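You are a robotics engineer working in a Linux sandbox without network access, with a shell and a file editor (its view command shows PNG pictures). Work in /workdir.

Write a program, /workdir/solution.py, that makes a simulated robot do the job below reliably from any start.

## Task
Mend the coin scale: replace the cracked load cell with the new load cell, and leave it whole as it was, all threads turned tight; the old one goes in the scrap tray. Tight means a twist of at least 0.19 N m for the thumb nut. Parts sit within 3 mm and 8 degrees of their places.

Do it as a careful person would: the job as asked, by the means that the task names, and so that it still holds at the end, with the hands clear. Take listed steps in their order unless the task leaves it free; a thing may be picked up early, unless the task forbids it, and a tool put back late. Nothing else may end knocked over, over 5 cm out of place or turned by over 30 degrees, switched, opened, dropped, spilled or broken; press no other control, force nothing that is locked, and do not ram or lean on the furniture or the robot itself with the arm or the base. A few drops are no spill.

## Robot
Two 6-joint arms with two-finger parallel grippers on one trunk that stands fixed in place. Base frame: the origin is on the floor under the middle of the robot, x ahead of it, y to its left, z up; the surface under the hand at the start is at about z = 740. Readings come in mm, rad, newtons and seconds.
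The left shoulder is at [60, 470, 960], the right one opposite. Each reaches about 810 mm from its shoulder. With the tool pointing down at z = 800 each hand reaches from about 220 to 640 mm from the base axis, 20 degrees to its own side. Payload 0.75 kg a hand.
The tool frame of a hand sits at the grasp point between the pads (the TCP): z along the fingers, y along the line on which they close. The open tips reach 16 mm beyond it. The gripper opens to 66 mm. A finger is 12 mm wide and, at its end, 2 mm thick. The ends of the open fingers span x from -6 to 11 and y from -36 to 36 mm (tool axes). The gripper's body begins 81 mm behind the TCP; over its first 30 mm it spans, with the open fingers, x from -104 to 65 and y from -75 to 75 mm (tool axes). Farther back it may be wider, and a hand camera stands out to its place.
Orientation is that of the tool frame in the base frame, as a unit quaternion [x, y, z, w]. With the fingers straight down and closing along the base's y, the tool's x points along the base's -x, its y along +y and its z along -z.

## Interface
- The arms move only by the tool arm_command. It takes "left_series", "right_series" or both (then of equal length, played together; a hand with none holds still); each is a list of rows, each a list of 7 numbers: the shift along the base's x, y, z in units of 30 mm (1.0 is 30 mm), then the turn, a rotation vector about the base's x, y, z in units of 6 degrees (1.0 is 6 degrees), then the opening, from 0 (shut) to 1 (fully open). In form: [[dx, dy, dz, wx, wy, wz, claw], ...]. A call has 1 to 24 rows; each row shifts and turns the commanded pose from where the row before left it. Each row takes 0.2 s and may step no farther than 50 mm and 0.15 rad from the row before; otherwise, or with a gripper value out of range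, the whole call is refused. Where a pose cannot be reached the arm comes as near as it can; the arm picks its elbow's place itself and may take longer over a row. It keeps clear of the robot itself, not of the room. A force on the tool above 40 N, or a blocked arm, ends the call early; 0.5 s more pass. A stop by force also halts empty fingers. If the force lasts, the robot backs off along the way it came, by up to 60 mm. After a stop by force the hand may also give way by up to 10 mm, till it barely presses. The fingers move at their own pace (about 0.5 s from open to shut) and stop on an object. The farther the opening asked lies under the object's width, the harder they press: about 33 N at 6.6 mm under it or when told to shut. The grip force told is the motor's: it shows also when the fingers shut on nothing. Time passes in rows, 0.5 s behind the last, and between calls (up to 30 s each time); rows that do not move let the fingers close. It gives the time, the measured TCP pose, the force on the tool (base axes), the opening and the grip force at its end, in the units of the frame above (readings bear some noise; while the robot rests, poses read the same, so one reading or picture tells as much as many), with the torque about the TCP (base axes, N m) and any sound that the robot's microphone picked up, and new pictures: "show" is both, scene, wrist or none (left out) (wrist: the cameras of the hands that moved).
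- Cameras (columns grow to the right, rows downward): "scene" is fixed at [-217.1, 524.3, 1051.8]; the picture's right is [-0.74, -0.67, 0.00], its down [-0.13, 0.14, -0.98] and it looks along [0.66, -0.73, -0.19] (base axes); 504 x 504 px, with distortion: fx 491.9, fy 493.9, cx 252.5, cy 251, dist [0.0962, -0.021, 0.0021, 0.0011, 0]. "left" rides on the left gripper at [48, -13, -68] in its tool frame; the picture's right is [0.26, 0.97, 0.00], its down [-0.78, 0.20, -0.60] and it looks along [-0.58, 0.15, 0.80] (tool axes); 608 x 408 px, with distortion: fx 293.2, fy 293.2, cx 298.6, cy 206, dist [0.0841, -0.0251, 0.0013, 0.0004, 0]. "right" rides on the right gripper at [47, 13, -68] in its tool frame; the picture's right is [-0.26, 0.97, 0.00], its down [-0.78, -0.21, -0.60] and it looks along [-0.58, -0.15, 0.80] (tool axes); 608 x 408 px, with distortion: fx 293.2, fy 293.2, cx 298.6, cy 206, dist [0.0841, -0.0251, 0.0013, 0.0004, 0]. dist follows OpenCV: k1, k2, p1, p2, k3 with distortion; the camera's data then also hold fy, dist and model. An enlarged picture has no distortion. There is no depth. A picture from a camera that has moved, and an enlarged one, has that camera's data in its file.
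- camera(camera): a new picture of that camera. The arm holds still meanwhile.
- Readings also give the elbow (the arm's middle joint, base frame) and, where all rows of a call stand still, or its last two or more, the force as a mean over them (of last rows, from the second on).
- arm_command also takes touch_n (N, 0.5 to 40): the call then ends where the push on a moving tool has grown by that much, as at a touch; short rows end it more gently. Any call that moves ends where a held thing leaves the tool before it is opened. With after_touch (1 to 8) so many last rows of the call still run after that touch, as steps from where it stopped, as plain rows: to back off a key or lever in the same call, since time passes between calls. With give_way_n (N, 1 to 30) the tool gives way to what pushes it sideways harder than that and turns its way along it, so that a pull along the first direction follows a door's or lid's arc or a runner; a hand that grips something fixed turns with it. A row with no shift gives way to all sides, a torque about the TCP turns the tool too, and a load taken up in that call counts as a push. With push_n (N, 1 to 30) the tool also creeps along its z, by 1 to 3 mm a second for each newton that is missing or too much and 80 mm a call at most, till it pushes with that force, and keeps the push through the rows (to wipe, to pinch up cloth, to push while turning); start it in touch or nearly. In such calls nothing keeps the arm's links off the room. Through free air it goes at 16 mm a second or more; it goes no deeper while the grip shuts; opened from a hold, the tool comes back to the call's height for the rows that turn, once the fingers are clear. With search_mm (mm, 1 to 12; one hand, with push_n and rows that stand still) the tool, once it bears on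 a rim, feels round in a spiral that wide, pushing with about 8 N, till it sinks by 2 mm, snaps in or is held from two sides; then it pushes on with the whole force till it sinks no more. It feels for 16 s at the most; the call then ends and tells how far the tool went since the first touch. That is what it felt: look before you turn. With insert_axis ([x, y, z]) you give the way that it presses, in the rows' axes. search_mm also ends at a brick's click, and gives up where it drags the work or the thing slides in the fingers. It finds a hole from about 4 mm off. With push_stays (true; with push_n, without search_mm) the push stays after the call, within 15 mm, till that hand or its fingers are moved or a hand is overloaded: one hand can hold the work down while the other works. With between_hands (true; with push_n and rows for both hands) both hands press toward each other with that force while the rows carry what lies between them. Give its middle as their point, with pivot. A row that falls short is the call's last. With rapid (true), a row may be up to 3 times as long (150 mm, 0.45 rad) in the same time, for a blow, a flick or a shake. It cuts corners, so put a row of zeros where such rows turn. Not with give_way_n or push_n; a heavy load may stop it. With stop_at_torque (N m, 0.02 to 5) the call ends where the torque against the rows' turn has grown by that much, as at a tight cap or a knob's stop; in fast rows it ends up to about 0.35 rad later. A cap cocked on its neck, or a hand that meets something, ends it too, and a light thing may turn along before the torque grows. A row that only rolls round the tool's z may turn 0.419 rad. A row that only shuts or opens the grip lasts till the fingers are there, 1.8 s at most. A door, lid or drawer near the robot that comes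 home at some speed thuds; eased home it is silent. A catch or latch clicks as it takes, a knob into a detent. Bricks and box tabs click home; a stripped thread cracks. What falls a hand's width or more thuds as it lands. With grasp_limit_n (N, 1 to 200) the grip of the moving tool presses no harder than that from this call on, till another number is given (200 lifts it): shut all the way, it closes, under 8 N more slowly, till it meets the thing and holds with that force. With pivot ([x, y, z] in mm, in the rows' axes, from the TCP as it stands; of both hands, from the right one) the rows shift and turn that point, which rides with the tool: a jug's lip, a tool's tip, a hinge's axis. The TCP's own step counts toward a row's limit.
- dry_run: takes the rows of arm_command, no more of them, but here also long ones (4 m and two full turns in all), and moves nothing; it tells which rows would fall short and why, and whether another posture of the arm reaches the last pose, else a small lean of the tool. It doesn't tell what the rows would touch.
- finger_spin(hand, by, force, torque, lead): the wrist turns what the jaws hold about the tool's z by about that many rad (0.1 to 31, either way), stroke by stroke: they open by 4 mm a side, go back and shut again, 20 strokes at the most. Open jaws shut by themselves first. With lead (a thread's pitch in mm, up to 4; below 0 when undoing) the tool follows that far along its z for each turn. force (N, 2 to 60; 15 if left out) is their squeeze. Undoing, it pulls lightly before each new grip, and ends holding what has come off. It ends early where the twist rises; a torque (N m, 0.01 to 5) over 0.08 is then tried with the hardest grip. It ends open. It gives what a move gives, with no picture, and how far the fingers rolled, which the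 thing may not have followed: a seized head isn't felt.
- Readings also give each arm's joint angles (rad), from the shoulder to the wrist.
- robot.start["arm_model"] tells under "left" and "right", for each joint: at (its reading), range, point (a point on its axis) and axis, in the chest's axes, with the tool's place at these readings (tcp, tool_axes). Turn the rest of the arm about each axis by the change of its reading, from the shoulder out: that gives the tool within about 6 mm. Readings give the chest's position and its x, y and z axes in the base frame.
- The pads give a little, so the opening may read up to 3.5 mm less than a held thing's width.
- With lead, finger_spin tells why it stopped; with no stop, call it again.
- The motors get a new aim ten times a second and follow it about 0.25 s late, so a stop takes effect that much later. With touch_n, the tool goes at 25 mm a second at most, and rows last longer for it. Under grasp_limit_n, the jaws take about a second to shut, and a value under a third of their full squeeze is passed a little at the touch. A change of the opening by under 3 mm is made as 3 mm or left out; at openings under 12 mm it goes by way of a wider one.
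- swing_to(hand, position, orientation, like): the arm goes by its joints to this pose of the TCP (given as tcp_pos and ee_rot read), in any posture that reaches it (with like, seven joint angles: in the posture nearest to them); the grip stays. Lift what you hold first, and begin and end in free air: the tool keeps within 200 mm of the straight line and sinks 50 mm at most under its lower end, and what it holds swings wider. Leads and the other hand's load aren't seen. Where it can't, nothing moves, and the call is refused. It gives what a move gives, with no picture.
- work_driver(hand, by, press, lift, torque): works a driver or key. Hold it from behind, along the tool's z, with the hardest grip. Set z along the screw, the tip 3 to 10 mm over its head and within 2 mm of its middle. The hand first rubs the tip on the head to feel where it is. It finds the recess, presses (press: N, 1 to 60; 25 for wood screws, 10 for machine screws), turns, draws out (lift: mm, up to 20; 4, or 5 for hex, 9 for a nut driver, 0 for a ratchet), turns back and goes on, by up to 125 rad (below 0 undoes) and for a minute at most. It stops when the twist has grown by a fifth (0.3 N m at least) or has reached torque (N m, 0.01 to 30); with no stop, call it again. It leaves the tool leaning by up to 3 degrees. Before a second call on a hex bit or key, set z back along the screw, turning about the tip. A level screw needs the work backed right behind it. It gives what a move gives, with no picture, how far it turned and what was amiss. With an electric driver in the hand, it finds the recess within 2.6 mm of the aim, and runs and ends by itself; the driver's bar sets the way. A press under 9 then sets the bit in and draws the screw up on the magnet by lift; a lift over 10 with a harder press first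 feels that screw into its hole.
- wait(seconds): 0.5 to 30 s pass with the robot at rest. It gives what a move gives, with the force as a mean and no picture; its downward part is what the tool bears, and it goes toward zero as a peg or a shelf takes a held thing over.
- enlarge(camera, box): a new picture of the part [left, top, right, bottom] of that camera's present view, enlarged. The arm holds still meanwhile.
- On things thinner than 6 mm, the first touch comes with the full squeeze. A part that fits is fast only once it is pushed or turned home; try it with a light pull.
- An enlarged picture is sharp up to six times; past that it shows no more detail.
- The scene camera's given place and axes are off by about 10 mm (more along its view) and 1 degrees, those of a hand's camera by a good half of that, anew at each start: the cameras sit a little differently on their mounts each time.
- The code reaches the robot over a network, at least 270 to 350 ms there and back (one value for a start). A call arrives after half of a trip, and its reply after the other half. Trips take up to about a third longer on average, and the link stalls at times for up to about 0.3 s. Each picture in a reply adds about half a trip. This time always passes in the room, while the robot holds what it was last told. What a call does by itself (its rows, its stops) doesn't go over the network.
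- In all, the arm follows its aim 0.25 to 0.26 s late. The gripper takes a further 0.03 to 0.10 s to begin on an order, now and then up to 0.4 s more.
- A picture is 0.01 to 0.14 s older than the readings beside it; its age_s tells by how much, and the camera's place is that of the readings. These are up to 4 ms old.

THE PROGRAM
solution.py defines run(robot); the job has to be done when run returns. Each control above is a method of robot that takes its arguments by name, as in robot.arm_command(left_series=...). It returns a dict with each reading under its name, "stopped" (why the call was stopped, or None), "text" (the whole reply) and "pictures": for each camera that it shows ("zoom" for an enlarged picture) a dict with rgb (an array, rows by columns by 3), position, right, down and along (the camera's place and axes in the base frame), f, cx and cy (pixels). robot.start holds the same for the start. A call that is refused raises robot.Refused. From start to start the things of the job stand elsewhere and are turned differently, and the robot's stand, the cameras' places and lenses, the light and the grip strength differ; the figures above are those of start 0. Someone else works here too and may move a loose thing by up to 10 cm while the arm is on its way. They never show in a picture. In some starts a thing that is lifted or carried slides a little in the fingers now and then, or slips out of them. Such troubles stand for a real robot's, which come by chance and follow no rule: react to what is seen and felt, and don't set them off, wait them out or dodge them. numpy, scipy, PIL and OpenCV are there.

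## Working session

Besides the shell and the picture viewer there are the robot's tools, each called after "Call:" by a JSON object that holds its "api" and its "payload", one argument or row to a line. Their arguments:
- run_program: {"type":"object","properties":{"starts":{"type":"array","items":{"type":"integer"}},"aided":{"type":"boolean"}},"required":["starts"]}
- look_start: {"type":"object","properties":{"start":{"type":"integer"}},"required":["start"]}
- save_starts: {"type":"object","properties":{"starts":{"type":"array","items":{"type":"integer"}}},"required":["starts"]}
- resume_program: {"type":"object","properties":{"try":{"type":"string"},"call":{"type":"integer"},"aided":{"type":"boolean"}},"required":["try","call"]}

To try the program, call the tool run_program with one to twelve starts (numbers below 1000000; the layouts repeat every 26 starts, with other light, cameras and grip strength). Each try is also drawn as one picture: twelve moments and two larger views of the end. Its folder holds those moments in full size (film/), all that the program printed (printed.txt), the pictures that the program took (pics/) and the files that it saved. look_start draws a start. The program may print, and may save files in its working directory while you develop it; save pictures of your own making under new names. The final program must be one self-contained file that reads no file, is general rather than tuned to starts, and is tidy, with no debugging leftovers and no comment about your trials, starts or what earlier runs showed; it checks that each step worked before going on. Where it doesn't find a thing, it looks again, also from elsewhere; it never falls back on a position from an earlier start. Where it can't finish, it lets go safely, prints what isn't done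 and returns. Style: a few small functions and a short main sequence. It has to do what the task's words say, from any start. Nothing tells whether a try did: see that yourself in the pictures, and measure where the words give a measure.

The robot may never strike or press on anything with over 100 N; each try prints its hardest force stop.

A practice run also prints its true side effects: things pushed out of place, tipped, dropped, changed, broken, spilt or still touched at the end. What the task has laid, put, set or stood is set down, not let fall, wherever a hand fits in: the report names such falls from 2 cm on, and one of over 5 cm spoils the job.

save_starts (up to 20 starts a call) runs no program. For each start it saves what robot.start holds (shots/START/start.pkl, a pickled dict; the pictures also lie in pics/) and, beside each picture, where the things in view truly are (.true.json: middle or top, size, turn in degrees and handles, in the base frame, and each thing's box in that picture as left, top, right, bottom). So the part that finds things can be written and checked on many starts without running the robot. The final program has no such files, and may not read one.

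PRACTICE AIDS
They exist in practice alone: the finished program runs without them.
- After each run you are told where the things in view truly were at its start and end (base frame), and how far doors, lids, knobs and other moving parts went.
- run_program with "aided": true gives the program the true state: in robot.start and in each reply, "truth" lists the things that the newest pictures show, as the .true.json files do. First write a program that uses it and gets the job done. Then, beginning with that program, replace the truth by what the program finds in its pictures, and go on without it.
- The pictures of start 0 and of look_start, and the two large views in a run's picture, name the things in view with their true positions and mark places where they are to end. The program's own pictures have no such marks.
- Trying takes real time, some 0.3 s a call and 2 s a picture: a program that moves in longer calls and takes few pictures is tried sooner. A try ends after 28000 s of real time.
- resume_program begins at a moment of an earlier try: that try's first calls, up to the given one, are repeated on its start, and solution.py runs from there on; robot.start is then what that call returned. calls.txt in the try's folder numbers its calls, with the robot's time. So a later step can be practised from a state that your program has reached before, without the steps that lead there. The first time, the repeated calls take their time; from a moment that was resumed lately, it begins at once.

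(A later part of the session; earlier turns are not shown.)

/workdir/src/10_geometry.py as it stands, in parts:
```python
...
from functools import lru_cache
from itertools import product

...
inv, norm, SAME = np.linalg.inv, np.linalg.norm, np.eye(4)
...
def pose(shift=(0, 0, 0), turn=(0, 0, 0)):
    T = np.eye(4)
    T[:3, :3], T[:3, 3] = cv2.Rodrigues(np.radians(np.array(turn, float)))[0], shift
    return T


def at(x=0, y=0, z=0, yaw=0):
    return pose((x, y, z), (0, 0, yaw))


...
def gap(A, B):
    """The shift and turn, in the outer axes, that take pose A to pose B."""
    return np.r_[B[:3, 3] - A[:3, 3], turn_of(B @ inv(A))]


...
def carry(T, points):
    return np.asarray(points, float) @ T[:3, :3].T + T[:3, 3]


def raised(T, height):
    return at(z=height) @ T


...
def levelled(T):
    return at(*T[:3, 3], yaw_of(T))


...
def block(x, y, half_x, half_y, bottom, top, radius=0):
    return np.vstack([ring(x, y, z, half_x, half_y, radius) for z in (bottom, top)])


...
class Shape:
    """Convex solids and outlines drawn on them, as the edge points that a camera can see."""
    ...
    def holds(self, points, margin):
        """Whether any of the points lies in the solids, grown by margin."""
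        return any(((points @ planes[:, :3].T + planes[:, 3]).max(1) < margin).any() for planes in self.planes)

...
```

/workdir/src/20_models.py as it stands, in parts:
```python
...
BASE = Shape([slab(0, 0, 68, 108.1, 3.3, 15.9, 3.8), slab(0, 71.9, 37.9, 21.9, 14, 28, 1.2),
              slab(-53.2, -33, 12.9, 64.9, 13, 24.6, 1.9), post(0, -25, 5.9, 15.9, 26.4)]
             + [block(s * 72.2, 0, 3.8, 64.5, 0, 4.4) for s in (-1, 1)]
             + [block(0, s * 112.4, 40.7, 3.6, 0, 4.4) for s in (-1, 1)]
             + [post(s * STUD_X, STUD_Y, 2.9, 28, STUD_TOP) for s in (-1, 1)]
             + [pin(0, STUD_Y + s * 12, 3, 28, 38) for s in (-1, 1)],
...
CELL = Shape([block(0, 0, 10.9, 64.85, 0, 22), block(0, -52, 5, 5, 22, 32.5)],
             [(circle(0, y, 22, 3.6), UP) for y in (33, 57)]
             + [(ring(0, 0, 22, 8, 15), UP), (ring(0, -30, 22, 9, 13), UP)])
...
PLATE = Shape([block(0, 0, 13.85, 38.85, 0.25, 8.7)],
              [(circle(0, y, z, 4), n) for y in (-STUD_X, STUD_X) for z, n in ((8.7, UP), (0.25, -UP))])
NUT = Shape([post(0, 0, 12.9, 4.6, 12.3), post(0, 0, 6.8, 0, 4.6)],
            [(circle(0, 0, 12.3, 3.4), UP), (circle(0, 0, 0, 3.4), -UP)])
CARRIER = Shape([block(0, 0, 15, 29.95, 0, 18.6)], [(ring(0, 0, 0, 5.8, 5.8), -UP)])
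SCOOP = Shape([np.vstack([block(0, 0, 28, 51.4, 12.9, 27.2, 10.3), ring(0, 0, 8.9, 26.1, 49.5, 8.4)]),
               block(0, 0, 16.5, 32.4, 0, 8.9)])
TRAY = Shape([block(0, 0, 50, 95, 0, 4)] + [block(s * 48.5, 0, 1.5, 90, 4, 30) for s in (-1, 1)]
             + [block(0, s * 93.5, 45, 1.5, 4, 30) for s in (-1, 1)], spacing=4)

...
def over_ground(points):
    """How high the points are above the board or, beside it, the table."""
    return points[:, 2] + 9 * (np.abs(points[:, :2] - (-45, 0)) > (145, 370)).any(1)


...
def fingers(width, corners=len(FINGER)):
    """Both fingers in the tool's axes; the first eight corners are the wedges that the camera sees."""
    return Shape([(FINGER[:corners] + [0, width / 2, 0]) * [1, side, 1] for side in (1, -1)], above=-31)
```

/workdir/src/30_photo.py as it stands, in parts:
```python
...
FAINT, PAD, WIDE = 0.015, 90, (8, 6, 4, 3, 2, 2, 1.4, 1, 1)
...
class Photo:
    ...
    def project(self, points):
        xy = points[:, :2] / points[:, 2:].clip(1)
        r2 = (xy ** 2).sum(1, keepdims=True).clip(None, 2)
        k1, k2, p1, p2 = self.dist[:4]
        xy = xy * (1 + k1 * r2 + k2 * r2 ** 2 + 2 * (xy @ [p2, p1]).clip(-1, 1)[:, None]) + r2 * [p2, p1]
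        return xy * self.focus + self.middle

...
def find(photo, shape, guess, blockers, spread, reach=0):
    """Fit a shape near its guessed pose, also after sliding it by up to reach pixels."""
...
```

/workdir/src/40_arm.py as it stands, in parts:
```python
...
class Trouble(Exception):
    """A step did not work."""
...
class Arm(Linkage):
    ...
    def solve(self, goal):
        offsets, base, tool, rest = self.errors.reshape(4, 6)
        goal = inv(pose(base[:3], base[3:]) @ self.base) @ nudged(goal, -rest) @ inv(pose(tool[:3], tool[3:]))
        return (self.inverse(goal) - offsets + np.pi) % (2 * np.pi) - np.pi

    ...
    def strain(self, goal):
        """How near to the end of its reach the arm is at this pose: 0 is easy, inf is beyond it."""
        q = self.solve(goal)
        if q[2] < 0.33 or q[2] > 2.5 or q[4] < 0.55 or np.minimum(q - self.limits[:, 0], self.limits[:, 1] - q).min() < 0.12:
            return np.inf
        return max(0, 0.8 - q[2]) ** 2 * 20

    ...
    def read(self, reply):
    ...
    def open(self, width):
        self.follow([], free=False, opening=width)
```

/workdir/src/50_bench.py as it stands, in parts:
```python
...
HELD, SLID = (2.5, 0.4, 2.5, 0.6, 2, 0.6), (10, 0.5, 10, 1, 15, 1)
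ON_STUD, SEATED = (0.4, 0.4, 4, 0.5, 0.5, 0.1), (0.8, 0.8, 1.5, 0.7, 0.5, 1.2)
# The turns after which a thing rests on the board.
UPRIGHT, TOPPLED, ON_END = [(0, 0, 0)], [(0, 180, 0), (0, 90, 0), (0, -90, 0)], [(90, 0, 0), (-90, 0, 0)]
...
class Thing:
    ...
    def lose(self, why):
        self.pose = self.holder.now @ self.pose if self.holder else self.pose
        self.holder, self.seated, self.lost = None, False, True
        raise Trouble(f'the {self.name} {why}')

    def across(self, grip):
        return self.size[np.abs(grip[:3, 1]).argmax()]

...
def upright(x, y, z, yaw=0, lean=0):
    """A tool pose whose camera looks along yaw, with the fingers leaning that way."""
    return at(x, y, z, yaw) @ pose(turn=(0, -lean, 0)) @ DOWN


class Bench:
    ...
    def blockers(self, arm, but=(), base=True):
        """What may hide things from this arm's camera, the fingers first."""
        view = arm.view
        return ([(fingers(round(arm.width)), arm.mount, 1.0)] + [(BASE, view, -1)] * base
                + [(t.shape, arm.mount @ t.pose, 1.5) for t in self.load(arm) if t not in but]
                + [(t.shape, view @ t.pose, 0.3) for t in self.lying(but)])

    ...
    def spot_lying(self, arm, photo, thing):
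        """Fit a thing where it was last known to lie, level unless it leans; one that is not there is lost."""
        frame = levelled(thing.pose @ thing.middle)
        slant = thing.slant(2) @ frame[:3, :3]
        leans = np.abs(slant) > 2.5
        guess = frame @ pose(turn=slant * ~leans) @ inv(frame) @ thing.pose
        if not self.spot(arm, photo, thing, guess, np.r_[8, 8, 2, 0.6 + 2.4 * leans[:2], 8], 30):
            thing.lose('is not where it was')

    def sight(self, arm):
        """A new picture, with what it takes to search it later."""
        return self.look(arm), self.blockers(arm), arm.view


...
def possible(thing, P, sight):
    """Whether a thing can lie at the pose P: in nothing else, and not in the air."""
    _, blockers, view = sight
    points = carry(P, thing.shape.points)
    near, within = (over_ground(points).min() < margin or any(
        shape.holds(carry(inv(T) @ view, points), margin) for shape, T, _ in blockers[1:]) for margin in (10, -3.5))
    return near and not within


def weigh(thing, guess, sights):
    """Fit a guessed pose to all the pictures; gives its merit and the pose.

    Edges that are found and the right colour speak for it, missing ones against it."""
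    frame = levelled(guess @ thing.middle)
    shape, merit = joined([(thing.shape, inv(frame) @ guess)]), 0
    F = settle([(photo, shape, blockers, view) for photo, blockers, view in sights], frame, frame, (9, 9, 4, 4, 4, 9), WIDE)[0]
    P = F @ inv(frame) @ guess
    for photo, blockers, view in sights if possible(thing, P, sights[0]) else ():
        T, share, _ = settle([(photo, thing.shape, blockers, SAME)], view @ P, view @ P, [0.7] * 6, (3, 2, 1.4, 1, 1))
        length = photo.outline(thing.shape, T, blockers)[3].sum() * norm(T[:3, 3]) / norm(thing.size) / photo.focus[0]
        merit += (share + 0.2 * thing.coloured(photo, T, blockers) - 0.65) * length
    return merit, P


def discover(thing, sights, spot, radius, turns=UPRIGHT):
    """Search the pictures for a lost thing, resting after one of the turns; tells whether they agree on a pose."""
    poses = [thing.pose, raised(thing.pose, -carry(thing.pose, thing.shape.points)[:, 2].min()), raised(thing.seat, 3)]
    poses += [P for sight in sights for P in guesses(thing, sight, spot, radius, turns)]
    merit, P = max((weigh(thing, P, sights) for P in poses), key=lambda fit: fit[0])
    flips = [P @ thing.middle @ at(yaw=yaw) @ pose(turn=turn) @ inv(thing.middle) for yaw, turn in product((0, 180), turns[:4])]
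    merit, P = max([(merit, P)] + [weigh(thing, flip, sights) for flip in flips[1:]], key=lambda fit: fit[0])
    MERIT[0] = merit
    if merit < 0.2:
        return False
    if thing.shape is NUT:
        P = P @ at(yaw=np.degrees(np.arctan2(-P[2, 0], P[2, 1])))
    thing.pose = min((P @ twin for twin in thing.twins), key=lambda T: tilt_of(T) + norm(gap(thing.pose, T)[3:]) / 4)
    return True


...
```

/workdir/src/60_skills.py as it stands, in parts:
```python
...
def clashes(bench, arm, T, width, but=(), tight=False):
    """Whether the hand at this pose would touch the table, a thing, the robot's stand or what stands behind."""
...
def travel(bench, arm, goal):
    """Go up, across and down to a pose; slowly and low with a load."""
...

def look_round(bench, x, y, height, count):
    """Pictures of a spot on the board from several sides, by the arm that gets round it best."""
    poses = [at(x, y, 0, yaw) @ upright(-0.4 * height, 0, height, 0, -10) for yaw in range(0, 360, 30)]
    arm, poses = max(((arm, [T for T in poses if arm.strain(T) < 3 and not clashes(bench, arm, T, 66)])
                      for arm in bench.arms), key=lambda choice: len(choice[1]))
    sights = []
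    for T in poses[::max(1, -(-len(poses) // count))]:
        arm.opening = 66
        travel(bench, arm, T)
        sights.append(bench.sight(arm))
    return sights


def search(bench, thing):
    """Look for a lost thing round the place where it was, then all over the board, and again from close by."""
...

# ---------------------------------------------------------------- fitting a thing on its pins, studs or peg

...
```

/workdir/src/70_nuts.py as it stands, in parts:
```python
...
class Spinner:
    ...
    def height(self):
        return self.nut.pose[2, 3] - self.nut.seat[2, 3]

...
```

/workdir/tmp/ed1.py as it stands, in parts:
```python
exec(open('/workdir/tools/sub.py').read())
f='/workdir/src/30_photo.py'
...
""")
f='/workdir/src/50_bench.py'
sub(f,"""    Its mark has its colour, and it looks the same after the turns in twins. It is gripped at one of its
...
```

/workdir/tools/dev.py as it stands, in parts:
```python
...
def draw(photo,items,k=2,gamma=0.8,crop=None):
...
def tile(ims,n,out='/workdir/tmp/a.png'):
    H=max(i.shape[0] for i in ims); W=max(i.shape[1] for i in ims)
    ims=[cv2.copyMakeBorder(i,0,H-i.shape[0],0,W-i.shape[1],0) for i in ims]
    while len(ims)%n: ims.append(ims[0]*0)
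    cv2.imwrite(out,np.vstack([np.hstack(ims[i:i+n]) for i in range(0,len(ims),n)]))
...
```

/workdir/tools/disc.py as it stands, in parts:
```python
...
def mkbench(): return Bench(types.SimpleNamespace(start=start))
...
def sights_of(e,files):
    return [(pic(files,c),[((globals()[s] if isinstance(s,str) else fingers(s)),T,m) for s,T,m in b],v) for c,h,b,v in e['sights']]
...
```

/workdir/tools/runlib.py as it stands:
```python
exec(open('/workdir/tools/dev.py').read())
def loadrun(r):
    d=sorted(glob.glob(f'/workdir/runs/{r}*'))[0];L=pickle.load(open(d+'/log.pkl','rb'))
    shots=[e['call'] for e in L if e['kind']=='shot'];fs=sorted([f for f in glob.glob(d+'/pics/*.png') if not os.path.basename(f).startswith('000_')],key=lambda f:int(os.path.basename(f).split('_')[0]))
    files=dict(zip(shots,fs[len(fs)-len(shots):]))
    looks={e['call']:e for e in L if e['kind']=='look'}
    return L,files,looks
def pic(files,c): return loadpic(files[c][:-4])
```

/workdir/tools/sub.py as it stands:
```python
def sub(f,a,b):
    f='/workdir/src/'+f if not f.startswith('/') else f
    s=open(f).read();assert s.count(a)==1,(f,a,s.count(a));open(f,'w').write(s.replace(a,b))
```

View /workdir/tmp/a.png

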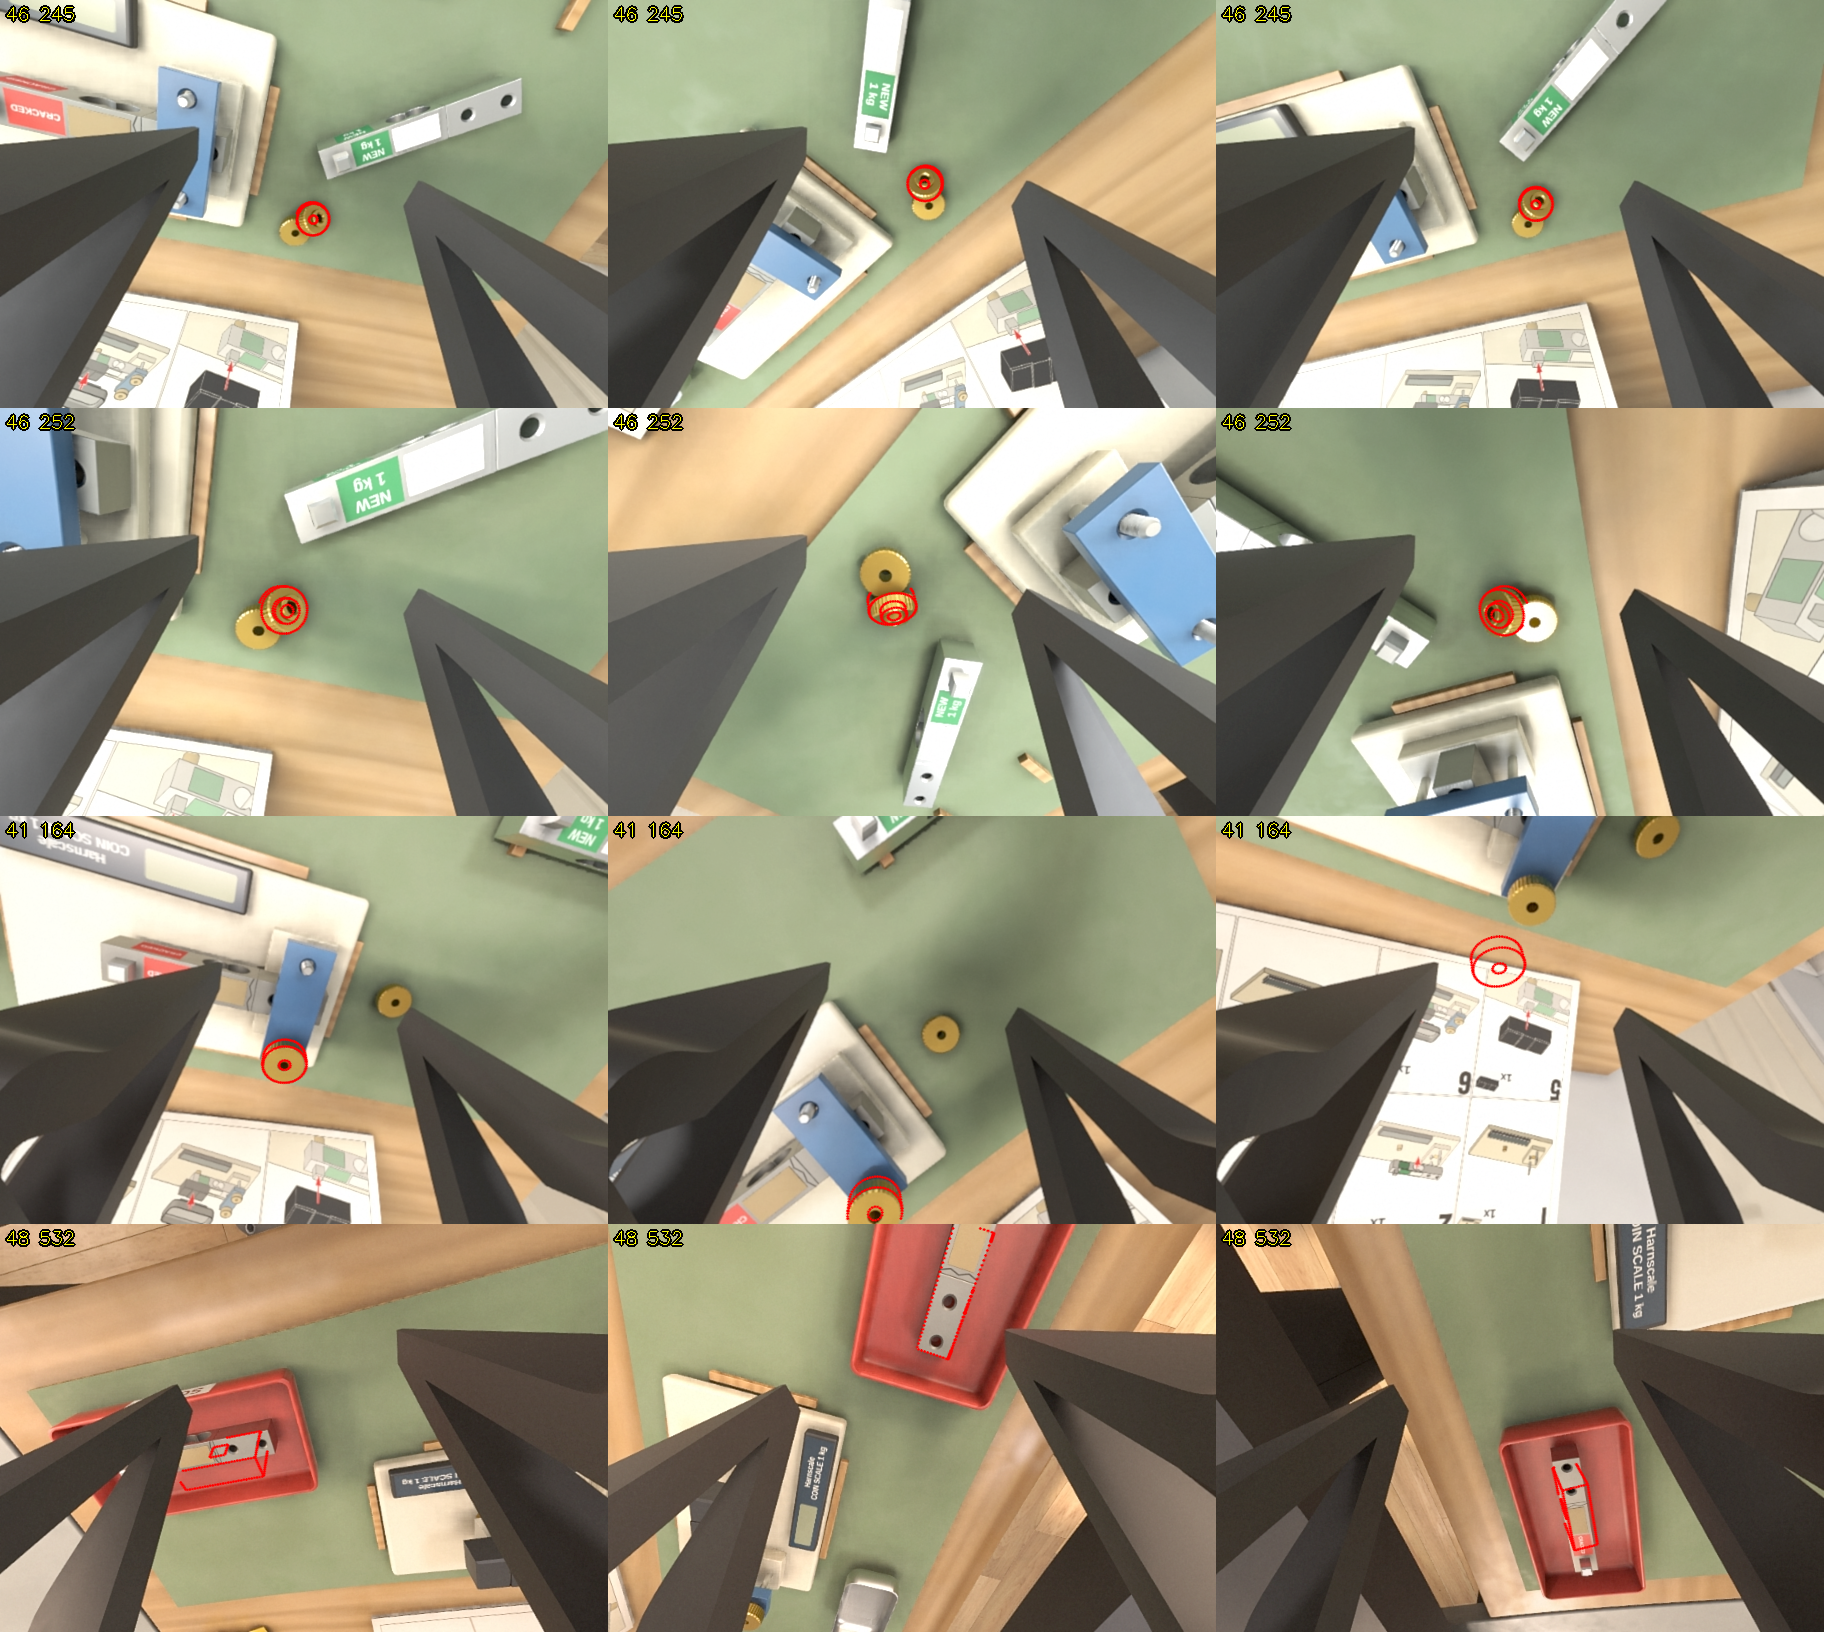

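```bash
cd /workdir && python3 - <<'EOF'
import re,glob,numpy as np,collections
D=collections.defaultdict(list)
for f in glob.glob('runs/02[04]*/log.txt'):
    seen=True
    for l in open(f):
        if 'scale' in l and ('not seen' in l or 'miss' in l): seen='not seen' not in l
        m=re.search(r'spot (.*?) (held)? ?(True|False) share ([\d.]+).* at \[(.*)\]',l)
        if m and m[3]=='True':
            p=np.array(m[5].split(),float);k=m[1].strip()+(' held' if m[2] else ' lying' if p[2]<15 else ' on')
            D[k].append((p[2],float(m[4]),np.hypot(*p[3:5]),seen))
for k,v in sorted(D.items()):
    v=np.array(v);print(k,len(v),'share',np.percentile(v[:,1],[0,2,10,50]).round(2),*(['z',np.percentile(v[:,0],[0,5,50,95,100]).round(1),'tilt',np.percentile(v[:,2],[50,95,100]).round(1)] if 'lying' in k else []))
EOF
```

```text
clamp plate held 77 share [0.71 0.71 0.72 0.77]
clamp plate lying 22 share [0.72 0.73 0.74 0.78] z [-1.3 -1.  -0.2  1.4  1.5] tilt [0.8 1.8 2.2]
clamp plate on 11 share [0.61 0.61 0.63 0.75]
coin scoop held 55 share [0.59 0.65 0.69 0.77]
coin scoop lying 20 share [0.73 0.74 0.75 0.78] z [-1.7 -1.3 -0.6 -0.1  0.3] tilt [0.8 1.5 2. ]
coin scoop on 2 share [0.73 0.73 0.74 0.76]
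cracked load cell held 18 share [0.75 0.75 0.76 0.78]
cracked load cell lying 11 share [0.78 0.78 0.79 0.82] z [-1.4 -0.6  2.7  3.6  3.8] tilt [0.6 2.1 3.1]
new load cell held 52 share [0.61 0.7  0.7  0.73]
new load cell lying 22 share [0.72 0.72 0.75 0.8 ] z [-0.8 -0.8  0.   6.2  6.5] tilt [0.5 6.1 6.7]
new load cell on 8 share [0.66 0.66 0.67 0.73]
scoop carrier held 381 share [0.56 0.71 0.73 0.76]
scoop carrier lying 47 share [0.6  0.65 0.68 0.75] z [-3.5 -0.7  0.4  1.1  3.5] tilt [0.3 3.8 4. ]
scoop carrier on 15 share [0.71 0.72 0.75 0.81]
scrap tray lying 8 share [0.53 0.53 0.54 0.56] z [-2.4 -2.4 -1.1 -0.2 -0.1] tilt [1.1 1.9 2. ]
thumb nut held 159 share [0.6  0.6  0.64 0.7 ]
thumb nut lying 64 share [0.51 0.53 0.71 0.76] z [-5.7 -4.1 -0.2  2.5  5. ] tilt [ 0.3  0.9 21.3]
thumb nut on 633 share [0.61 0.66 0.69 0.74]
```

```bash
cd /workdir && cat > tmp/ed2.py <<'EOF'
exec(open('/workdir/tools/sub.py').read())
f='50_bench.py'
sub(f,'''    _, blockers, view = sight
    points = carry(P, thing.shape.points)
    near, within = (over_ground(points).min() < margin or any(
        shape.holds(carry(inv(T) @ view, points), margin) for shape, T, _ in blockers[1:]) for margin in (10, -3.5))
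    return near and not within
''','''    points, others = carry(P, thing.shape.points), [(shape, inv(sight[2]) @ T) for shape, T, _ in sight[1][1:]]
    near, sunk = (over_ground(points).min() < margin or any(shape.holds(carry(inv(T), points), margin) for shape, T in others)
                  for margin in (10, -SUNK))
    twin = any(shape is thing.shape and norm(gap(T @ thing.middle, P @ thing.middle)[:3]) < 10 for shape, T in others)
    return near and not sunk and not twin
''')
sub(f,"frame, frame, (9, 9, 4, 4, 4, 9), WIDE)[0]","frame, frame, (9, 9, 5, 12, 12, 9), WIDE)[0]")
sub(f,"ON_STUD, SEATED = (0.4, 0.4, 4, 0.5, 0.5, 0.1), (0.8, 0.8, 1.5, 0.7, 0.5, 1.2)\n","ON_STUD, SEATED, SUNK = (0.4, 0.4, 4, 0.5, 0.5, 0.1), (0.8, 0.8, 1.5, 0.7, 0.5, 1.2), 3.5\n")
sub(f,'''        if not self.spot(arm, photo, thing, guess, np.r_[8, 8, 2, 0.6 + 2.4 * leans[:2], 8], 30):
            thing.lose('is not where it was')
''','''        if (not self.spot(arm, photo, thing, guess, np.r_[8, 8, 2, 0.6 + 2.4 * leans[:2], 8], 30)
                or over_ground(carry(thing.pose, thing.shape.points)).min() < -SUNK):
            thing.lose('does not lie as it did')
''')
a=open('/workdir/src/60_skills.py').read();i=a.index("def look_round");j=a.index("# ---------------------------------------------------------------- fitting a thing")
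a=a[:i]+'''def lookouts(bench, arm, point, distance):
    """Poses all round a point from which the arm's camera sees it between the open fingers."""
    back, poses = pose((0.44 * distance - 48, 0, 68 - 0.9 * distance)), []
    for yaw in range(0, 360, 30):
        poses += islice((T for T in (upright(*point, yaw, lean) @ back for lean in (-10, 5, 20, 35))
                         if arm.strain(T) < 3 and not clashes(bench, arm, raised(T, -15), 66)), 1)
    return poses


def look_round(bench, point, distance):
    """Pictures of a point from three sides, by the arm that gets round it best."""
    arm, poses = max(((arm, lookouts(bench, arm, point, distance)) for arm in bench.arms), key=lambda choice: len(choice[1]))
    sights = []
    for T in sorted(poses[::max(1, len(poses) // 3)][:3], key=lambda T: arm.solve(T)[5]):
        arm.opening = 66
        travel(bench, arm, T)
        sights.append(bench.sight(arm))
    return sights


def search(bench, thing):
    """Look for a lost thing round the place where it was, then farther and farther off, and again from close by."""
    turns = UPRIGHT if thing is bench.tray else UPRIGHT + TOPPLED + ON_END[:1]
    last = carry(thing.pose, thing.middle[:3, 3])[:2]
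    for spot in [last, *sorted(product((-150, -30, 90), range(-320, 321, 160)), key=lambda spot: norm(spot - last))]:
        sights = look_round(bench, (*spot, 20), 240)
        if sights and discover(thing, sights, spot, 170, turns):
            middle, size = carry(thing.pose, thing.middle[:3, 3]), norm(thing.size)
            if discover(thing, look_round(bench, middle, 115 + 0.6 * size) or sights, middle[:2], size, turns):
                thing.lost = False
                return
    raise Trouble(f'the {thing.name} is nowhere to be seen')


'''+a[j:]
open('/workdir/src/60_skills.py','w').write(a)
sub('10_geometry.py',"from itertools import product","from itertools import islice, product")
EOF
python3 tmp/ed2.py; export OMP_NUM_THREADS=1 OPENBLAS_NUM_THREADS=1; DRAW=1 K=2 python3 tools/disc.py 024_start46:245:252 024_start44:135:187 024_start43 020_start43:69 | cut -c1-170
cat > tmp/tray.py <<'EOF'
exec(open('/workdir/tools/runlib.py').read())
V={'old':TRAY}
wall=[block(0,0,50,95,0,4)]+[block(s*48.5,0,1.5,88,4,30) for s in (-1,1)]+[block(0,s*93.5,43,1.5,4,30) for s in (-1,1)]
V['rim']=Shape(wall,spacing=4,above=29)
ims=[]
for r in ['024_start41','024_start43','024_start46','020_start42','020_start48','020_start49']:
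    L,files,looks=loadrun(r)
    cs=[int(l[1:].split()[0]) for l in open(glob.glob(f'/workdir/runs/{r}*')[0]+'/log.txt') if 'spot scrap tray' in l][:1]
    cs+=[s[0] for e in L if e['kind']=='disc' and e['name']=='scrap tray' for s in e['sights']][2:4]
    for c in cs:
        e=looks[c];ph=pic(files,c);P=looks[max(looks)]['things'][-1][1];bl=[(fingers(round(e['width'])),e['mount'],1.0),(BASE,e['view'],-1)]+[(CELL,e['mount']@t[1],1.5) for t in e['things'] if t[2]]
        out=[]
        for k,S in V.items():
            T,sh,_=find(ph,S,e['view']@levelled(P),bl,(8,8,2,.6,.6,8),30);out+=[k,round(sh,2),(inv(e['view'])@T)[:3,3]]
        print(r,c,*out)
        if len(ims)<6: ims.append(draw(ph,[(S,T,bl)],1))
tile(ims,3,'/workdir/tmp/b.png')
EOF
python3 tmp/tray.py
```

```text
024_start46 245 thumb nut 3 was True [ 46. 163.  16.] | now True 0.59 [ 51.7 160.2   6.5] up [-0.    0.62  0.78] yaw -122 last [ 35. 131.  64.] 2.9s
024_start46 252 thumb nut 3 was True [ 51. 159.   1.] | now True 0.34 [ 51.7 159.1   2. ] up [0.   0.4  0.92] yaw -135 last [ 46. 163.  16.] 3.1s
024_start44 135 thumb nut 3 was False  | now True 0.25 [27.6 72.8 61.1] up [-0.    0.07  1.  ] yaw -77 last [28. 72. 59.] 1.5s
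024_start44 187 thumb nut 3 was False  | now False 0.00 last [28. 72. 59.] 1.4s
024_start43 242 thumb nut 3 was True [  38. -258.    0.] | now True 0.87 [  37.5 -258.1    0.3] up [-0.    0.03  1.  ] yaw -108 last [  46. -275.    7.] 4.5s
024_start43 249 thumb nut 3 was True [  38. -258.    1.] | now True 0.94 [  37.8 -258.2    0.5] up [-0.    0.03  1.  ] yaw -144 last [  38. -258.    0.] 4.4s
020_start43 69 scoop carrier 3 was True [-52.   2.   0.] | now True 1.04 [ -0.3 -25.   49.9] up [-0.  0.  1.] yaw 1 last [  1. -27.  65.] 4.5s
024_start41 206 old 0.64 [-114.85 -249.32   -0.36] rim 0.79 [-114.63 -249.6     0.68]
024_start41 16 old 0.77 [-110.43 -249.28    7.15] rim 0.73 [-114.88 -249.35    0.57]
024_start41 18 old 0.79 [-113.98 -250.89   -1.08] rim 0.83 [-114.92 -251.02    0.17]
024_start43 290 old 0.57 [-115.29 -248.08   -1.66] rim 0.66 [-114.76 -249.43   -0.74]
024_start43 16 old 0.7 [-115.65 -249.94   -2.18] rim 0.66 [-114.84 -249.97   -1.3 ]
024_start43 18 old 0.8 [-114.1  -249.65   -5.11] rim 0.83 [-114.84 -250.86   -0.97]
024_start46 305 old 0.56 [-115.8  -250.26   -1.78] rim 0.66 [-115.71 -250.17   -0.91]
024_start46 16 old 0.71 [-115.69 -246.61   -2.06] rim 0.75 [-114.99 -250.26   -1.21]
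024_start46 18 old 0.79 [-114.2  -250.85   -1.99] rim 0.83 [-114.89 -251.06   -1.49]
020_start42 247 old 0.54 [-113.93 -247.87   -0.1 ] rim 0.66 [-113.7  -247.52    0.34]
020_start42 16 old 0.72 [-110.98 -252.52    5.12] rim 0.78 [-114.51 -247.91    0.14]
020_start42 18 old 0.81 [-113.26 -251.93   -2.76] rim 0.84 [-113.27 -252.25   -1.64]
020_start48 190 old 0.54 [-116.78 -249.04   -1.05] rim 0.6 [-116.47 -248.26   -0.11]
020_start48 18 old 0.83 [-115.57 -249.4    -3.93] rim 0.83 [-114.99 -249.65   -3.72]
020_start48 20 old 0.79 [-114.14 -250.09   -4.39] rim 0.82 [-114.54 -250.9    -1.52]
020_start49 237 old 0.57 [-113.81 -251.96   -0.34] rim 0.73 [-113.45 -252.26    0.7 ]
020_start49 16 old 0.72 [-111.48 -254.91    4.24] rim 0.8 [-114.81 -251.42   -0.53]
020_start49 18 old 0.81 [-114.78 -249.81   -3.28] rim 0.84 [-114.72 -249.88   -3.3 ]
```

View /workdir/tmp/b.png

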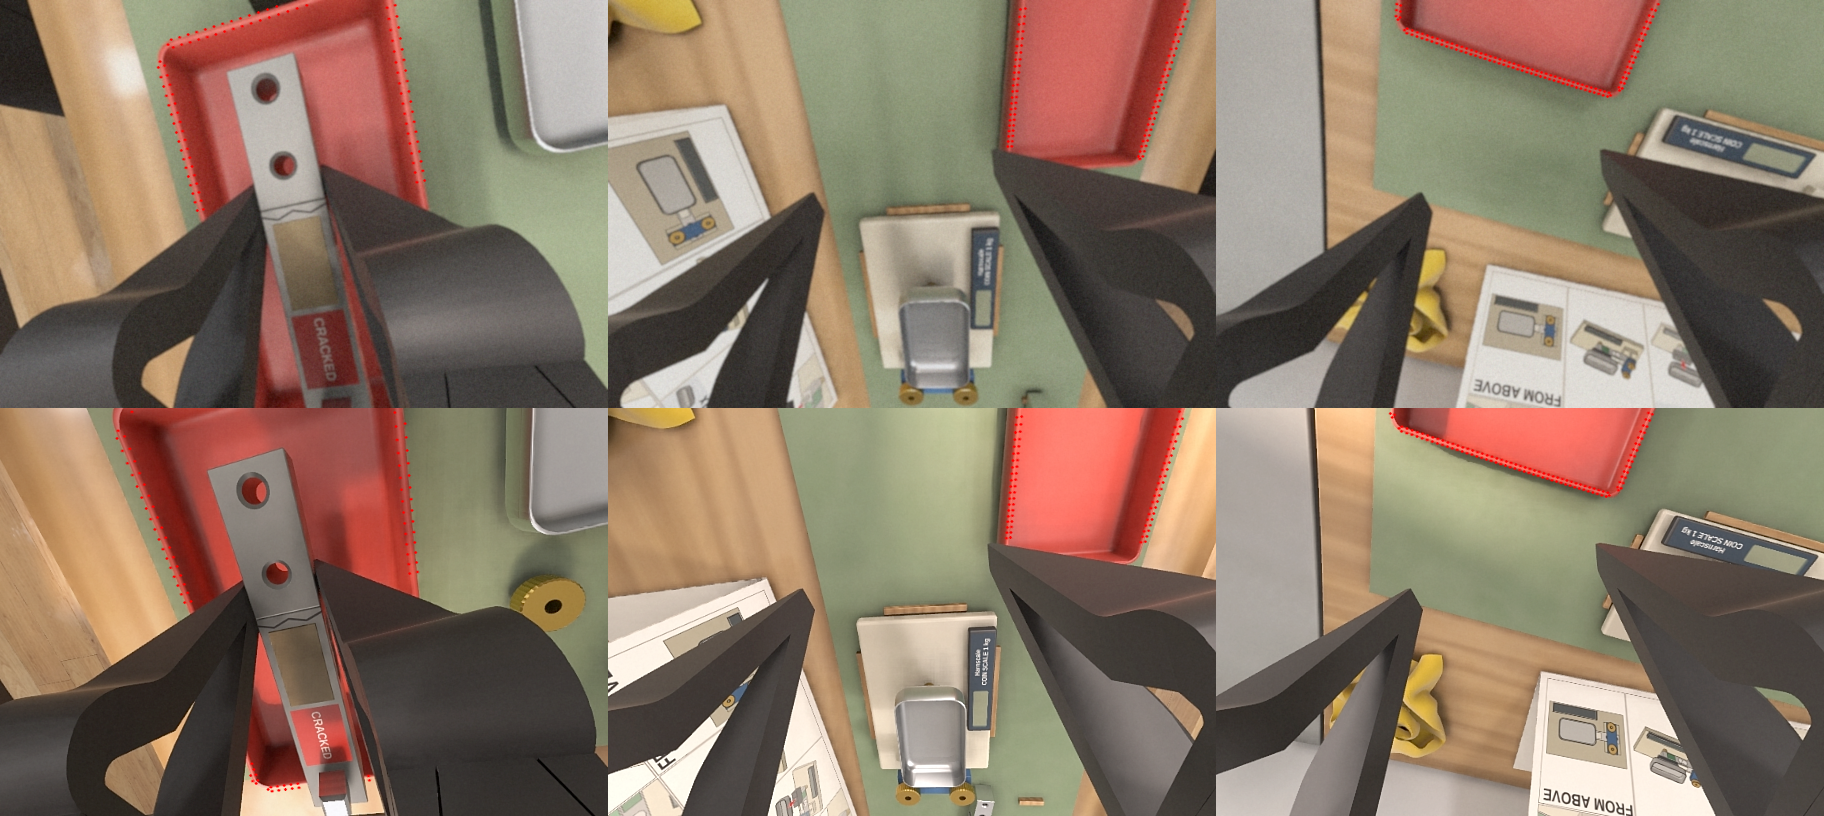

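```bash
cd /workdir && cat > tmp/ed3.py <<'EOF'
exec(open('/workdir/tools/sub.py').read())
sub('20_models.py',"""[block(s * 48.5, 0, 1.5, 90, 4, 30) for s in (-1, 1)]
             + [block(0, s * 93.5, 45, 1.5, 4, 30) for s in (-1, 1)], spacing=4)""","""[block(s * 48.5, 0, 1.5, 88, 4, 30) for s in (-1, 1)]
             + [block(0, s * 93.5, 43, 1.5, 4, 30) for s in (-1, 1)], spacing=4, above=29)""")
f='50_bench.py'
sub(f,'''    def across(self, grip):''','''    def height(self, P):
        """How far it is off the ground at the pose P."""
        return over_ground(carry(P, np.vstack(self.shape.corners))).min()

    def across(self, grip):''')
sub(f,'''        if (not self.spot(arm, photo, thing, guess, np.r_[8, 8, 2, 0.6 + 2.4 * leans[:2], 8], 30)
                or over_ground(carry(thing.pose, thing.shape.points)).min() < -SUNK):
''','''        spread = np.r_[8, 8, 2, 0.6 + 2.4 * leans[:2], 8]
        if not self.spot(arm, photo, thing, guess, spread, 30) or thing.height(thing.pose) < -SUNK:
''')
sub(f,"(over_ground(points).min() < margin or any(","(thing.height(P) < margin or any(")
sub(f,"-carry(thing.pose, thing.shape.points)[:, 2].min())","-thing.height(thing.pose))")
EOF
python3 tmp/ed3.py; cat > tmp/t1.py <<'EOF'
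__name__='x'
exec(open('/workdir/tools/disc.py').read())
L,files,looks=loadrun('024_start46')
shapes=[CELL,CELL,PLATE,NUT,NUT,CARRIER,SCOOP,TRAY]
def sight(c,skip):
    e=looks[c];return pic(files,c),[(fingers(round(e['width'])),e['mount'],1.0),(BASE,e['view'],-1)]+[(s,e['view']@t[1],0.3) for i,(s,t) in enumerate(zip(shapes,e['things'])) if i!=skip and not t[2]],e['view']
b=mkbench()
for cs,i in (([378,380],4),([275],4),([275,378],4),([378],3),([275,378],3)):
    S=[sight(c,i) for c in cs];t=b.things[i];P=looks[cs[0]]['things'][i][1];P=levelled(P);P[2,3]=0
    print(cs,i,[(round(m,2),Q[:3,3].round(1),Q[2,2].round(2)) for m,Q in (weigh(t,P@t.middle@pose(turn=u)@inv(t.middle),S) for u in UPRIGHT+TOPPLED)])
e=[e for e in L if e['kind']=='disc' and e['call']==252][0];S=sights_of(e,files);t=b.things[4];R=[]
for az in range(0,360,45):
  for tilt in (35,145):
    R.append(weigh(t,at(49,161,11,az)@pose(turn=(tilt,0,0))@inv(t.middle),S))
R.sort(key=lambda r:-r[0]);print([(round(m,2),Q[:3,3].round(1),Q[:3,2].round(2)) for m,Q in R[:5]])
ims=[]
for m,Q in R[:2]:
    for p,bl,v in S:
        u=p.project(carry(v@Q,[(0,0,6)]))[0].astype(int);ims.append(draw(p,[(NUT,v@Q,bl)],4,crop=(u[0]-50,u[1]-45,u[0]+50,u[1]+45)))
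tile(ims,3)
EOF
export OMP_NUM_THREADS=1 OPENBLAS_NUM_THREADS=1; python3 tmp/t1.py | sed 's/array//g;s/np.float..//g'; (SURVEY=1 python3 tools/disc.py 020_start4{0,1,2,3,4,5} 019_start{0,1,13} > tmp/d1.txt 2>&1 & SURVEY=1 python3 tools/disc.py 020_start{46,48,49,50,51} 019_start{14,2,22,3,6} > tmp/d2.txt 2>&1; wait); cat tmp/d1.txt tmp/d2.txt | sed 's/ load cell//;s/scrap //;s/last.*\]//;s/_start/_/' | grep -v "was False  | now False 0.0" | cut -c1-140
```

```text
[378, 380] 4 [(0, ([ 43.3, 209.5,  -4.7]), (1.0)), ((0.76), ([ 45.2, 209.9,  10.2]), (-1.0)), (0, ([ 38.1, 208.4,   4.7]), (0.15)), (0, ([ 53.3, 210.4,   0.1]), (0.2))]
[275] 4 [(0, ([ 42.9, 207.4,  -8.1]), (0.95)), (0, ([ 43.7, 207.3,   7.4]), (-1.0)), (0, ([ 37.4, 207. ,   0.9]), (0.06)), (0, ([ 48.7, 211.7,   8.4]), (-0.06))]
[275, 378] 4 [(0, ([ 41.6, 211.1,  -2.3]), (0.95)), ((0.82), ([ 43.3, 209.5,  12.5]), (-1.0)), (0, ([ 36.6, 208.3,   7.4]), (0.05)), (0, ([ 49.5, 210.6,   4.9]), (0.02))]
[378] 3 [((0.29), ([ 65.7, 150.8,  -0. ]), (1.0)), ((-0.06), ([ 62.8, 149.3,  13.6]), (-0.88)), (0, ([ 59.9, 154. ,   3.7]), (0.18)), (0, ([ 72.7, 144.3,   6.2]), (-0.11))]
[275, 378] 3 [((0.58), ([ 64.5, 151.2,   0.5]), (1.0)), ((-0.04), ([ 60.1, 152.9,  16. ]), (-0.91)), (0, ([ 58.4, 155.3,   5.1]), (0.14)), (0, ([ 69.3, 145.6,   8.9]), (-0.11))]
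[((0.51), ([ 53.4, 158.4,   6.4]), ([-0.63,  0.47,  0.62])), ((0.33), ([ 45.7, 165. ,  16.8]), ([ 0.39, -0.36, -0.85])), ((0.32), ([ 47.2, 164.6,  17.4]), ([ 0.26, -0.37, -0.89])), ((0.3), ([ 46.1, 162.9,  17.6]), ([ 0.37, -0.17, -0.91])), ((0.15), ([ 53.4, 161.1,   6.4]), ([-0.67,  0.13,  0.74]))]
020_40 21 tray 5 was True [-114. -250.   -3.] | now True 1.28 [-115.1 -251.    -1.4] up [-0.01  0.    1.  ] yaw 0  3.5s
020_40 40 new 5 was True [-93. 226.   4.] | now True 1.16 [-93.5 226.3   4.1] up [-0.09 -0.05  1.  ] yaw -25  2.9s
020_41 21 tray 5 was True [-116. -251.   -3.] | now False 0.00  3.3s
020_41 40 new 5 was True [-130.  235.    6.] | now True 1.14 [-130.3  235.4    5.6] up [0.04 0.   1.  ] yaw 0  2.4s
020_42 21 tray 5 was True [-114. -252.   -3.] | now True 1.14 [-114.8 -251.9   -1.1] up [-0.03 -0.    1.  ] yaw 1  3.0s
020_42 40 new 5 was True [-42. 222.   0.] | now True 1.59 [-42.3 222.4  -0. ] up [ 0. -0.  1.] yaw -89  2.5s
020_43 21 tray 5 was True [-114. -251.   -4.] | now True 1.16 [-115.2 -250.8   -1.6] up [-0.   -0.01  1.  ] yaw 0  3.3s
020_43 38 new 4 was True [-57. 226.  -1.] | now True 1.12 [-57.3 225.4  -1.1] up [0. 0. 1.] yaw 173  2.0s
020_44 21 tray 5 was True [-115. -250.   -2.] | now True 1.10 [-115.  -250.8   -0.8] up [-0.01  0.    1.  ] yaw 0  3.4s
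020_44 40 new 5 was True [-135.  218.    6.] | now True 1.61 [-134.9  217.5    5.4] up [ 0.02 -0.01  1.  ] yaw 21  2.6s
020_45 22 tray 5 was True [-115. -250.   -4.] | now True 1.06 [-115.1 -250.8   -2.2] up [-0.    0.01  1.  ] yaw 0  3.4s
020_45 33 new 1 was True [-40. 218.   4.] | now True 0.40 [-36.5 217.    2.3] up [ 0.09 -0.02  1.  ] yaw -16  0.5s
020_46 21 tray 5 was True [-114. -251.   -2.] | now True 1.40 [-115.1 -251.    -1.6] up [-0.  0.  1.] yaw 0  3.6s
020_46 38 new 4 was True [-37. 211.   1.] | now True 1.24 [-37.2 211.5   1.2] up [-0.01  0.03  1.  ] yaw 33  2.0s
020_48 21 tray 4 was True [-115. -250.   -2.] | now True 0.89 [-114.8 -250.6   -1.1] up [-0.    0.02  1.  ] yaw 0  2.0s
020_48 40 new 5 was True [-82. 232.   3.] | now True 1.71 [-82.  232.3   3.3] up [ 0.05 -0.03  1.  ] yaw -62  3.1s
020_49 21 tray 5 was True [-115. -250.   -2.] | now True 1.24 [-115.2 -250.4   -1.7] up [-0.01  0.01  1.  ] yaw 0  3.2s
020_49 40 new 5 was True [-45. 234.   0.] | now True 1.48 [-45.  233.7   0.1] up [-0.06  0.01  1.  ] yaw -93  2.1s
020_50 21 tray 5 was True [-115. -250.   -2.] | now True 1.03 [-115.7 -250.2   -0.4] up [-0.02  0.    1.  ] yaw 0  2.6s
020_50 40 new 5 was True [-156.  206.   -1.] | now True 1.44 [-156.6  205.6   -0.6] up [ 0.02 -0.01  1.  ] yaw 128  2.5s
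020_51 21 tray 5 was True [-115. -251.   -2.] | now True 1.09 [-115.4 -251.6   -1.3] up [-0.03 -0.01  1.  ] yaw 1  3.1s
020_51 40 new 5 was True [-45. 211.  -0.] | now True 1.29 [-45.3 211.3  -0.3] up [-0.01 -0.    1.  ] yaw 3  2.3s
```

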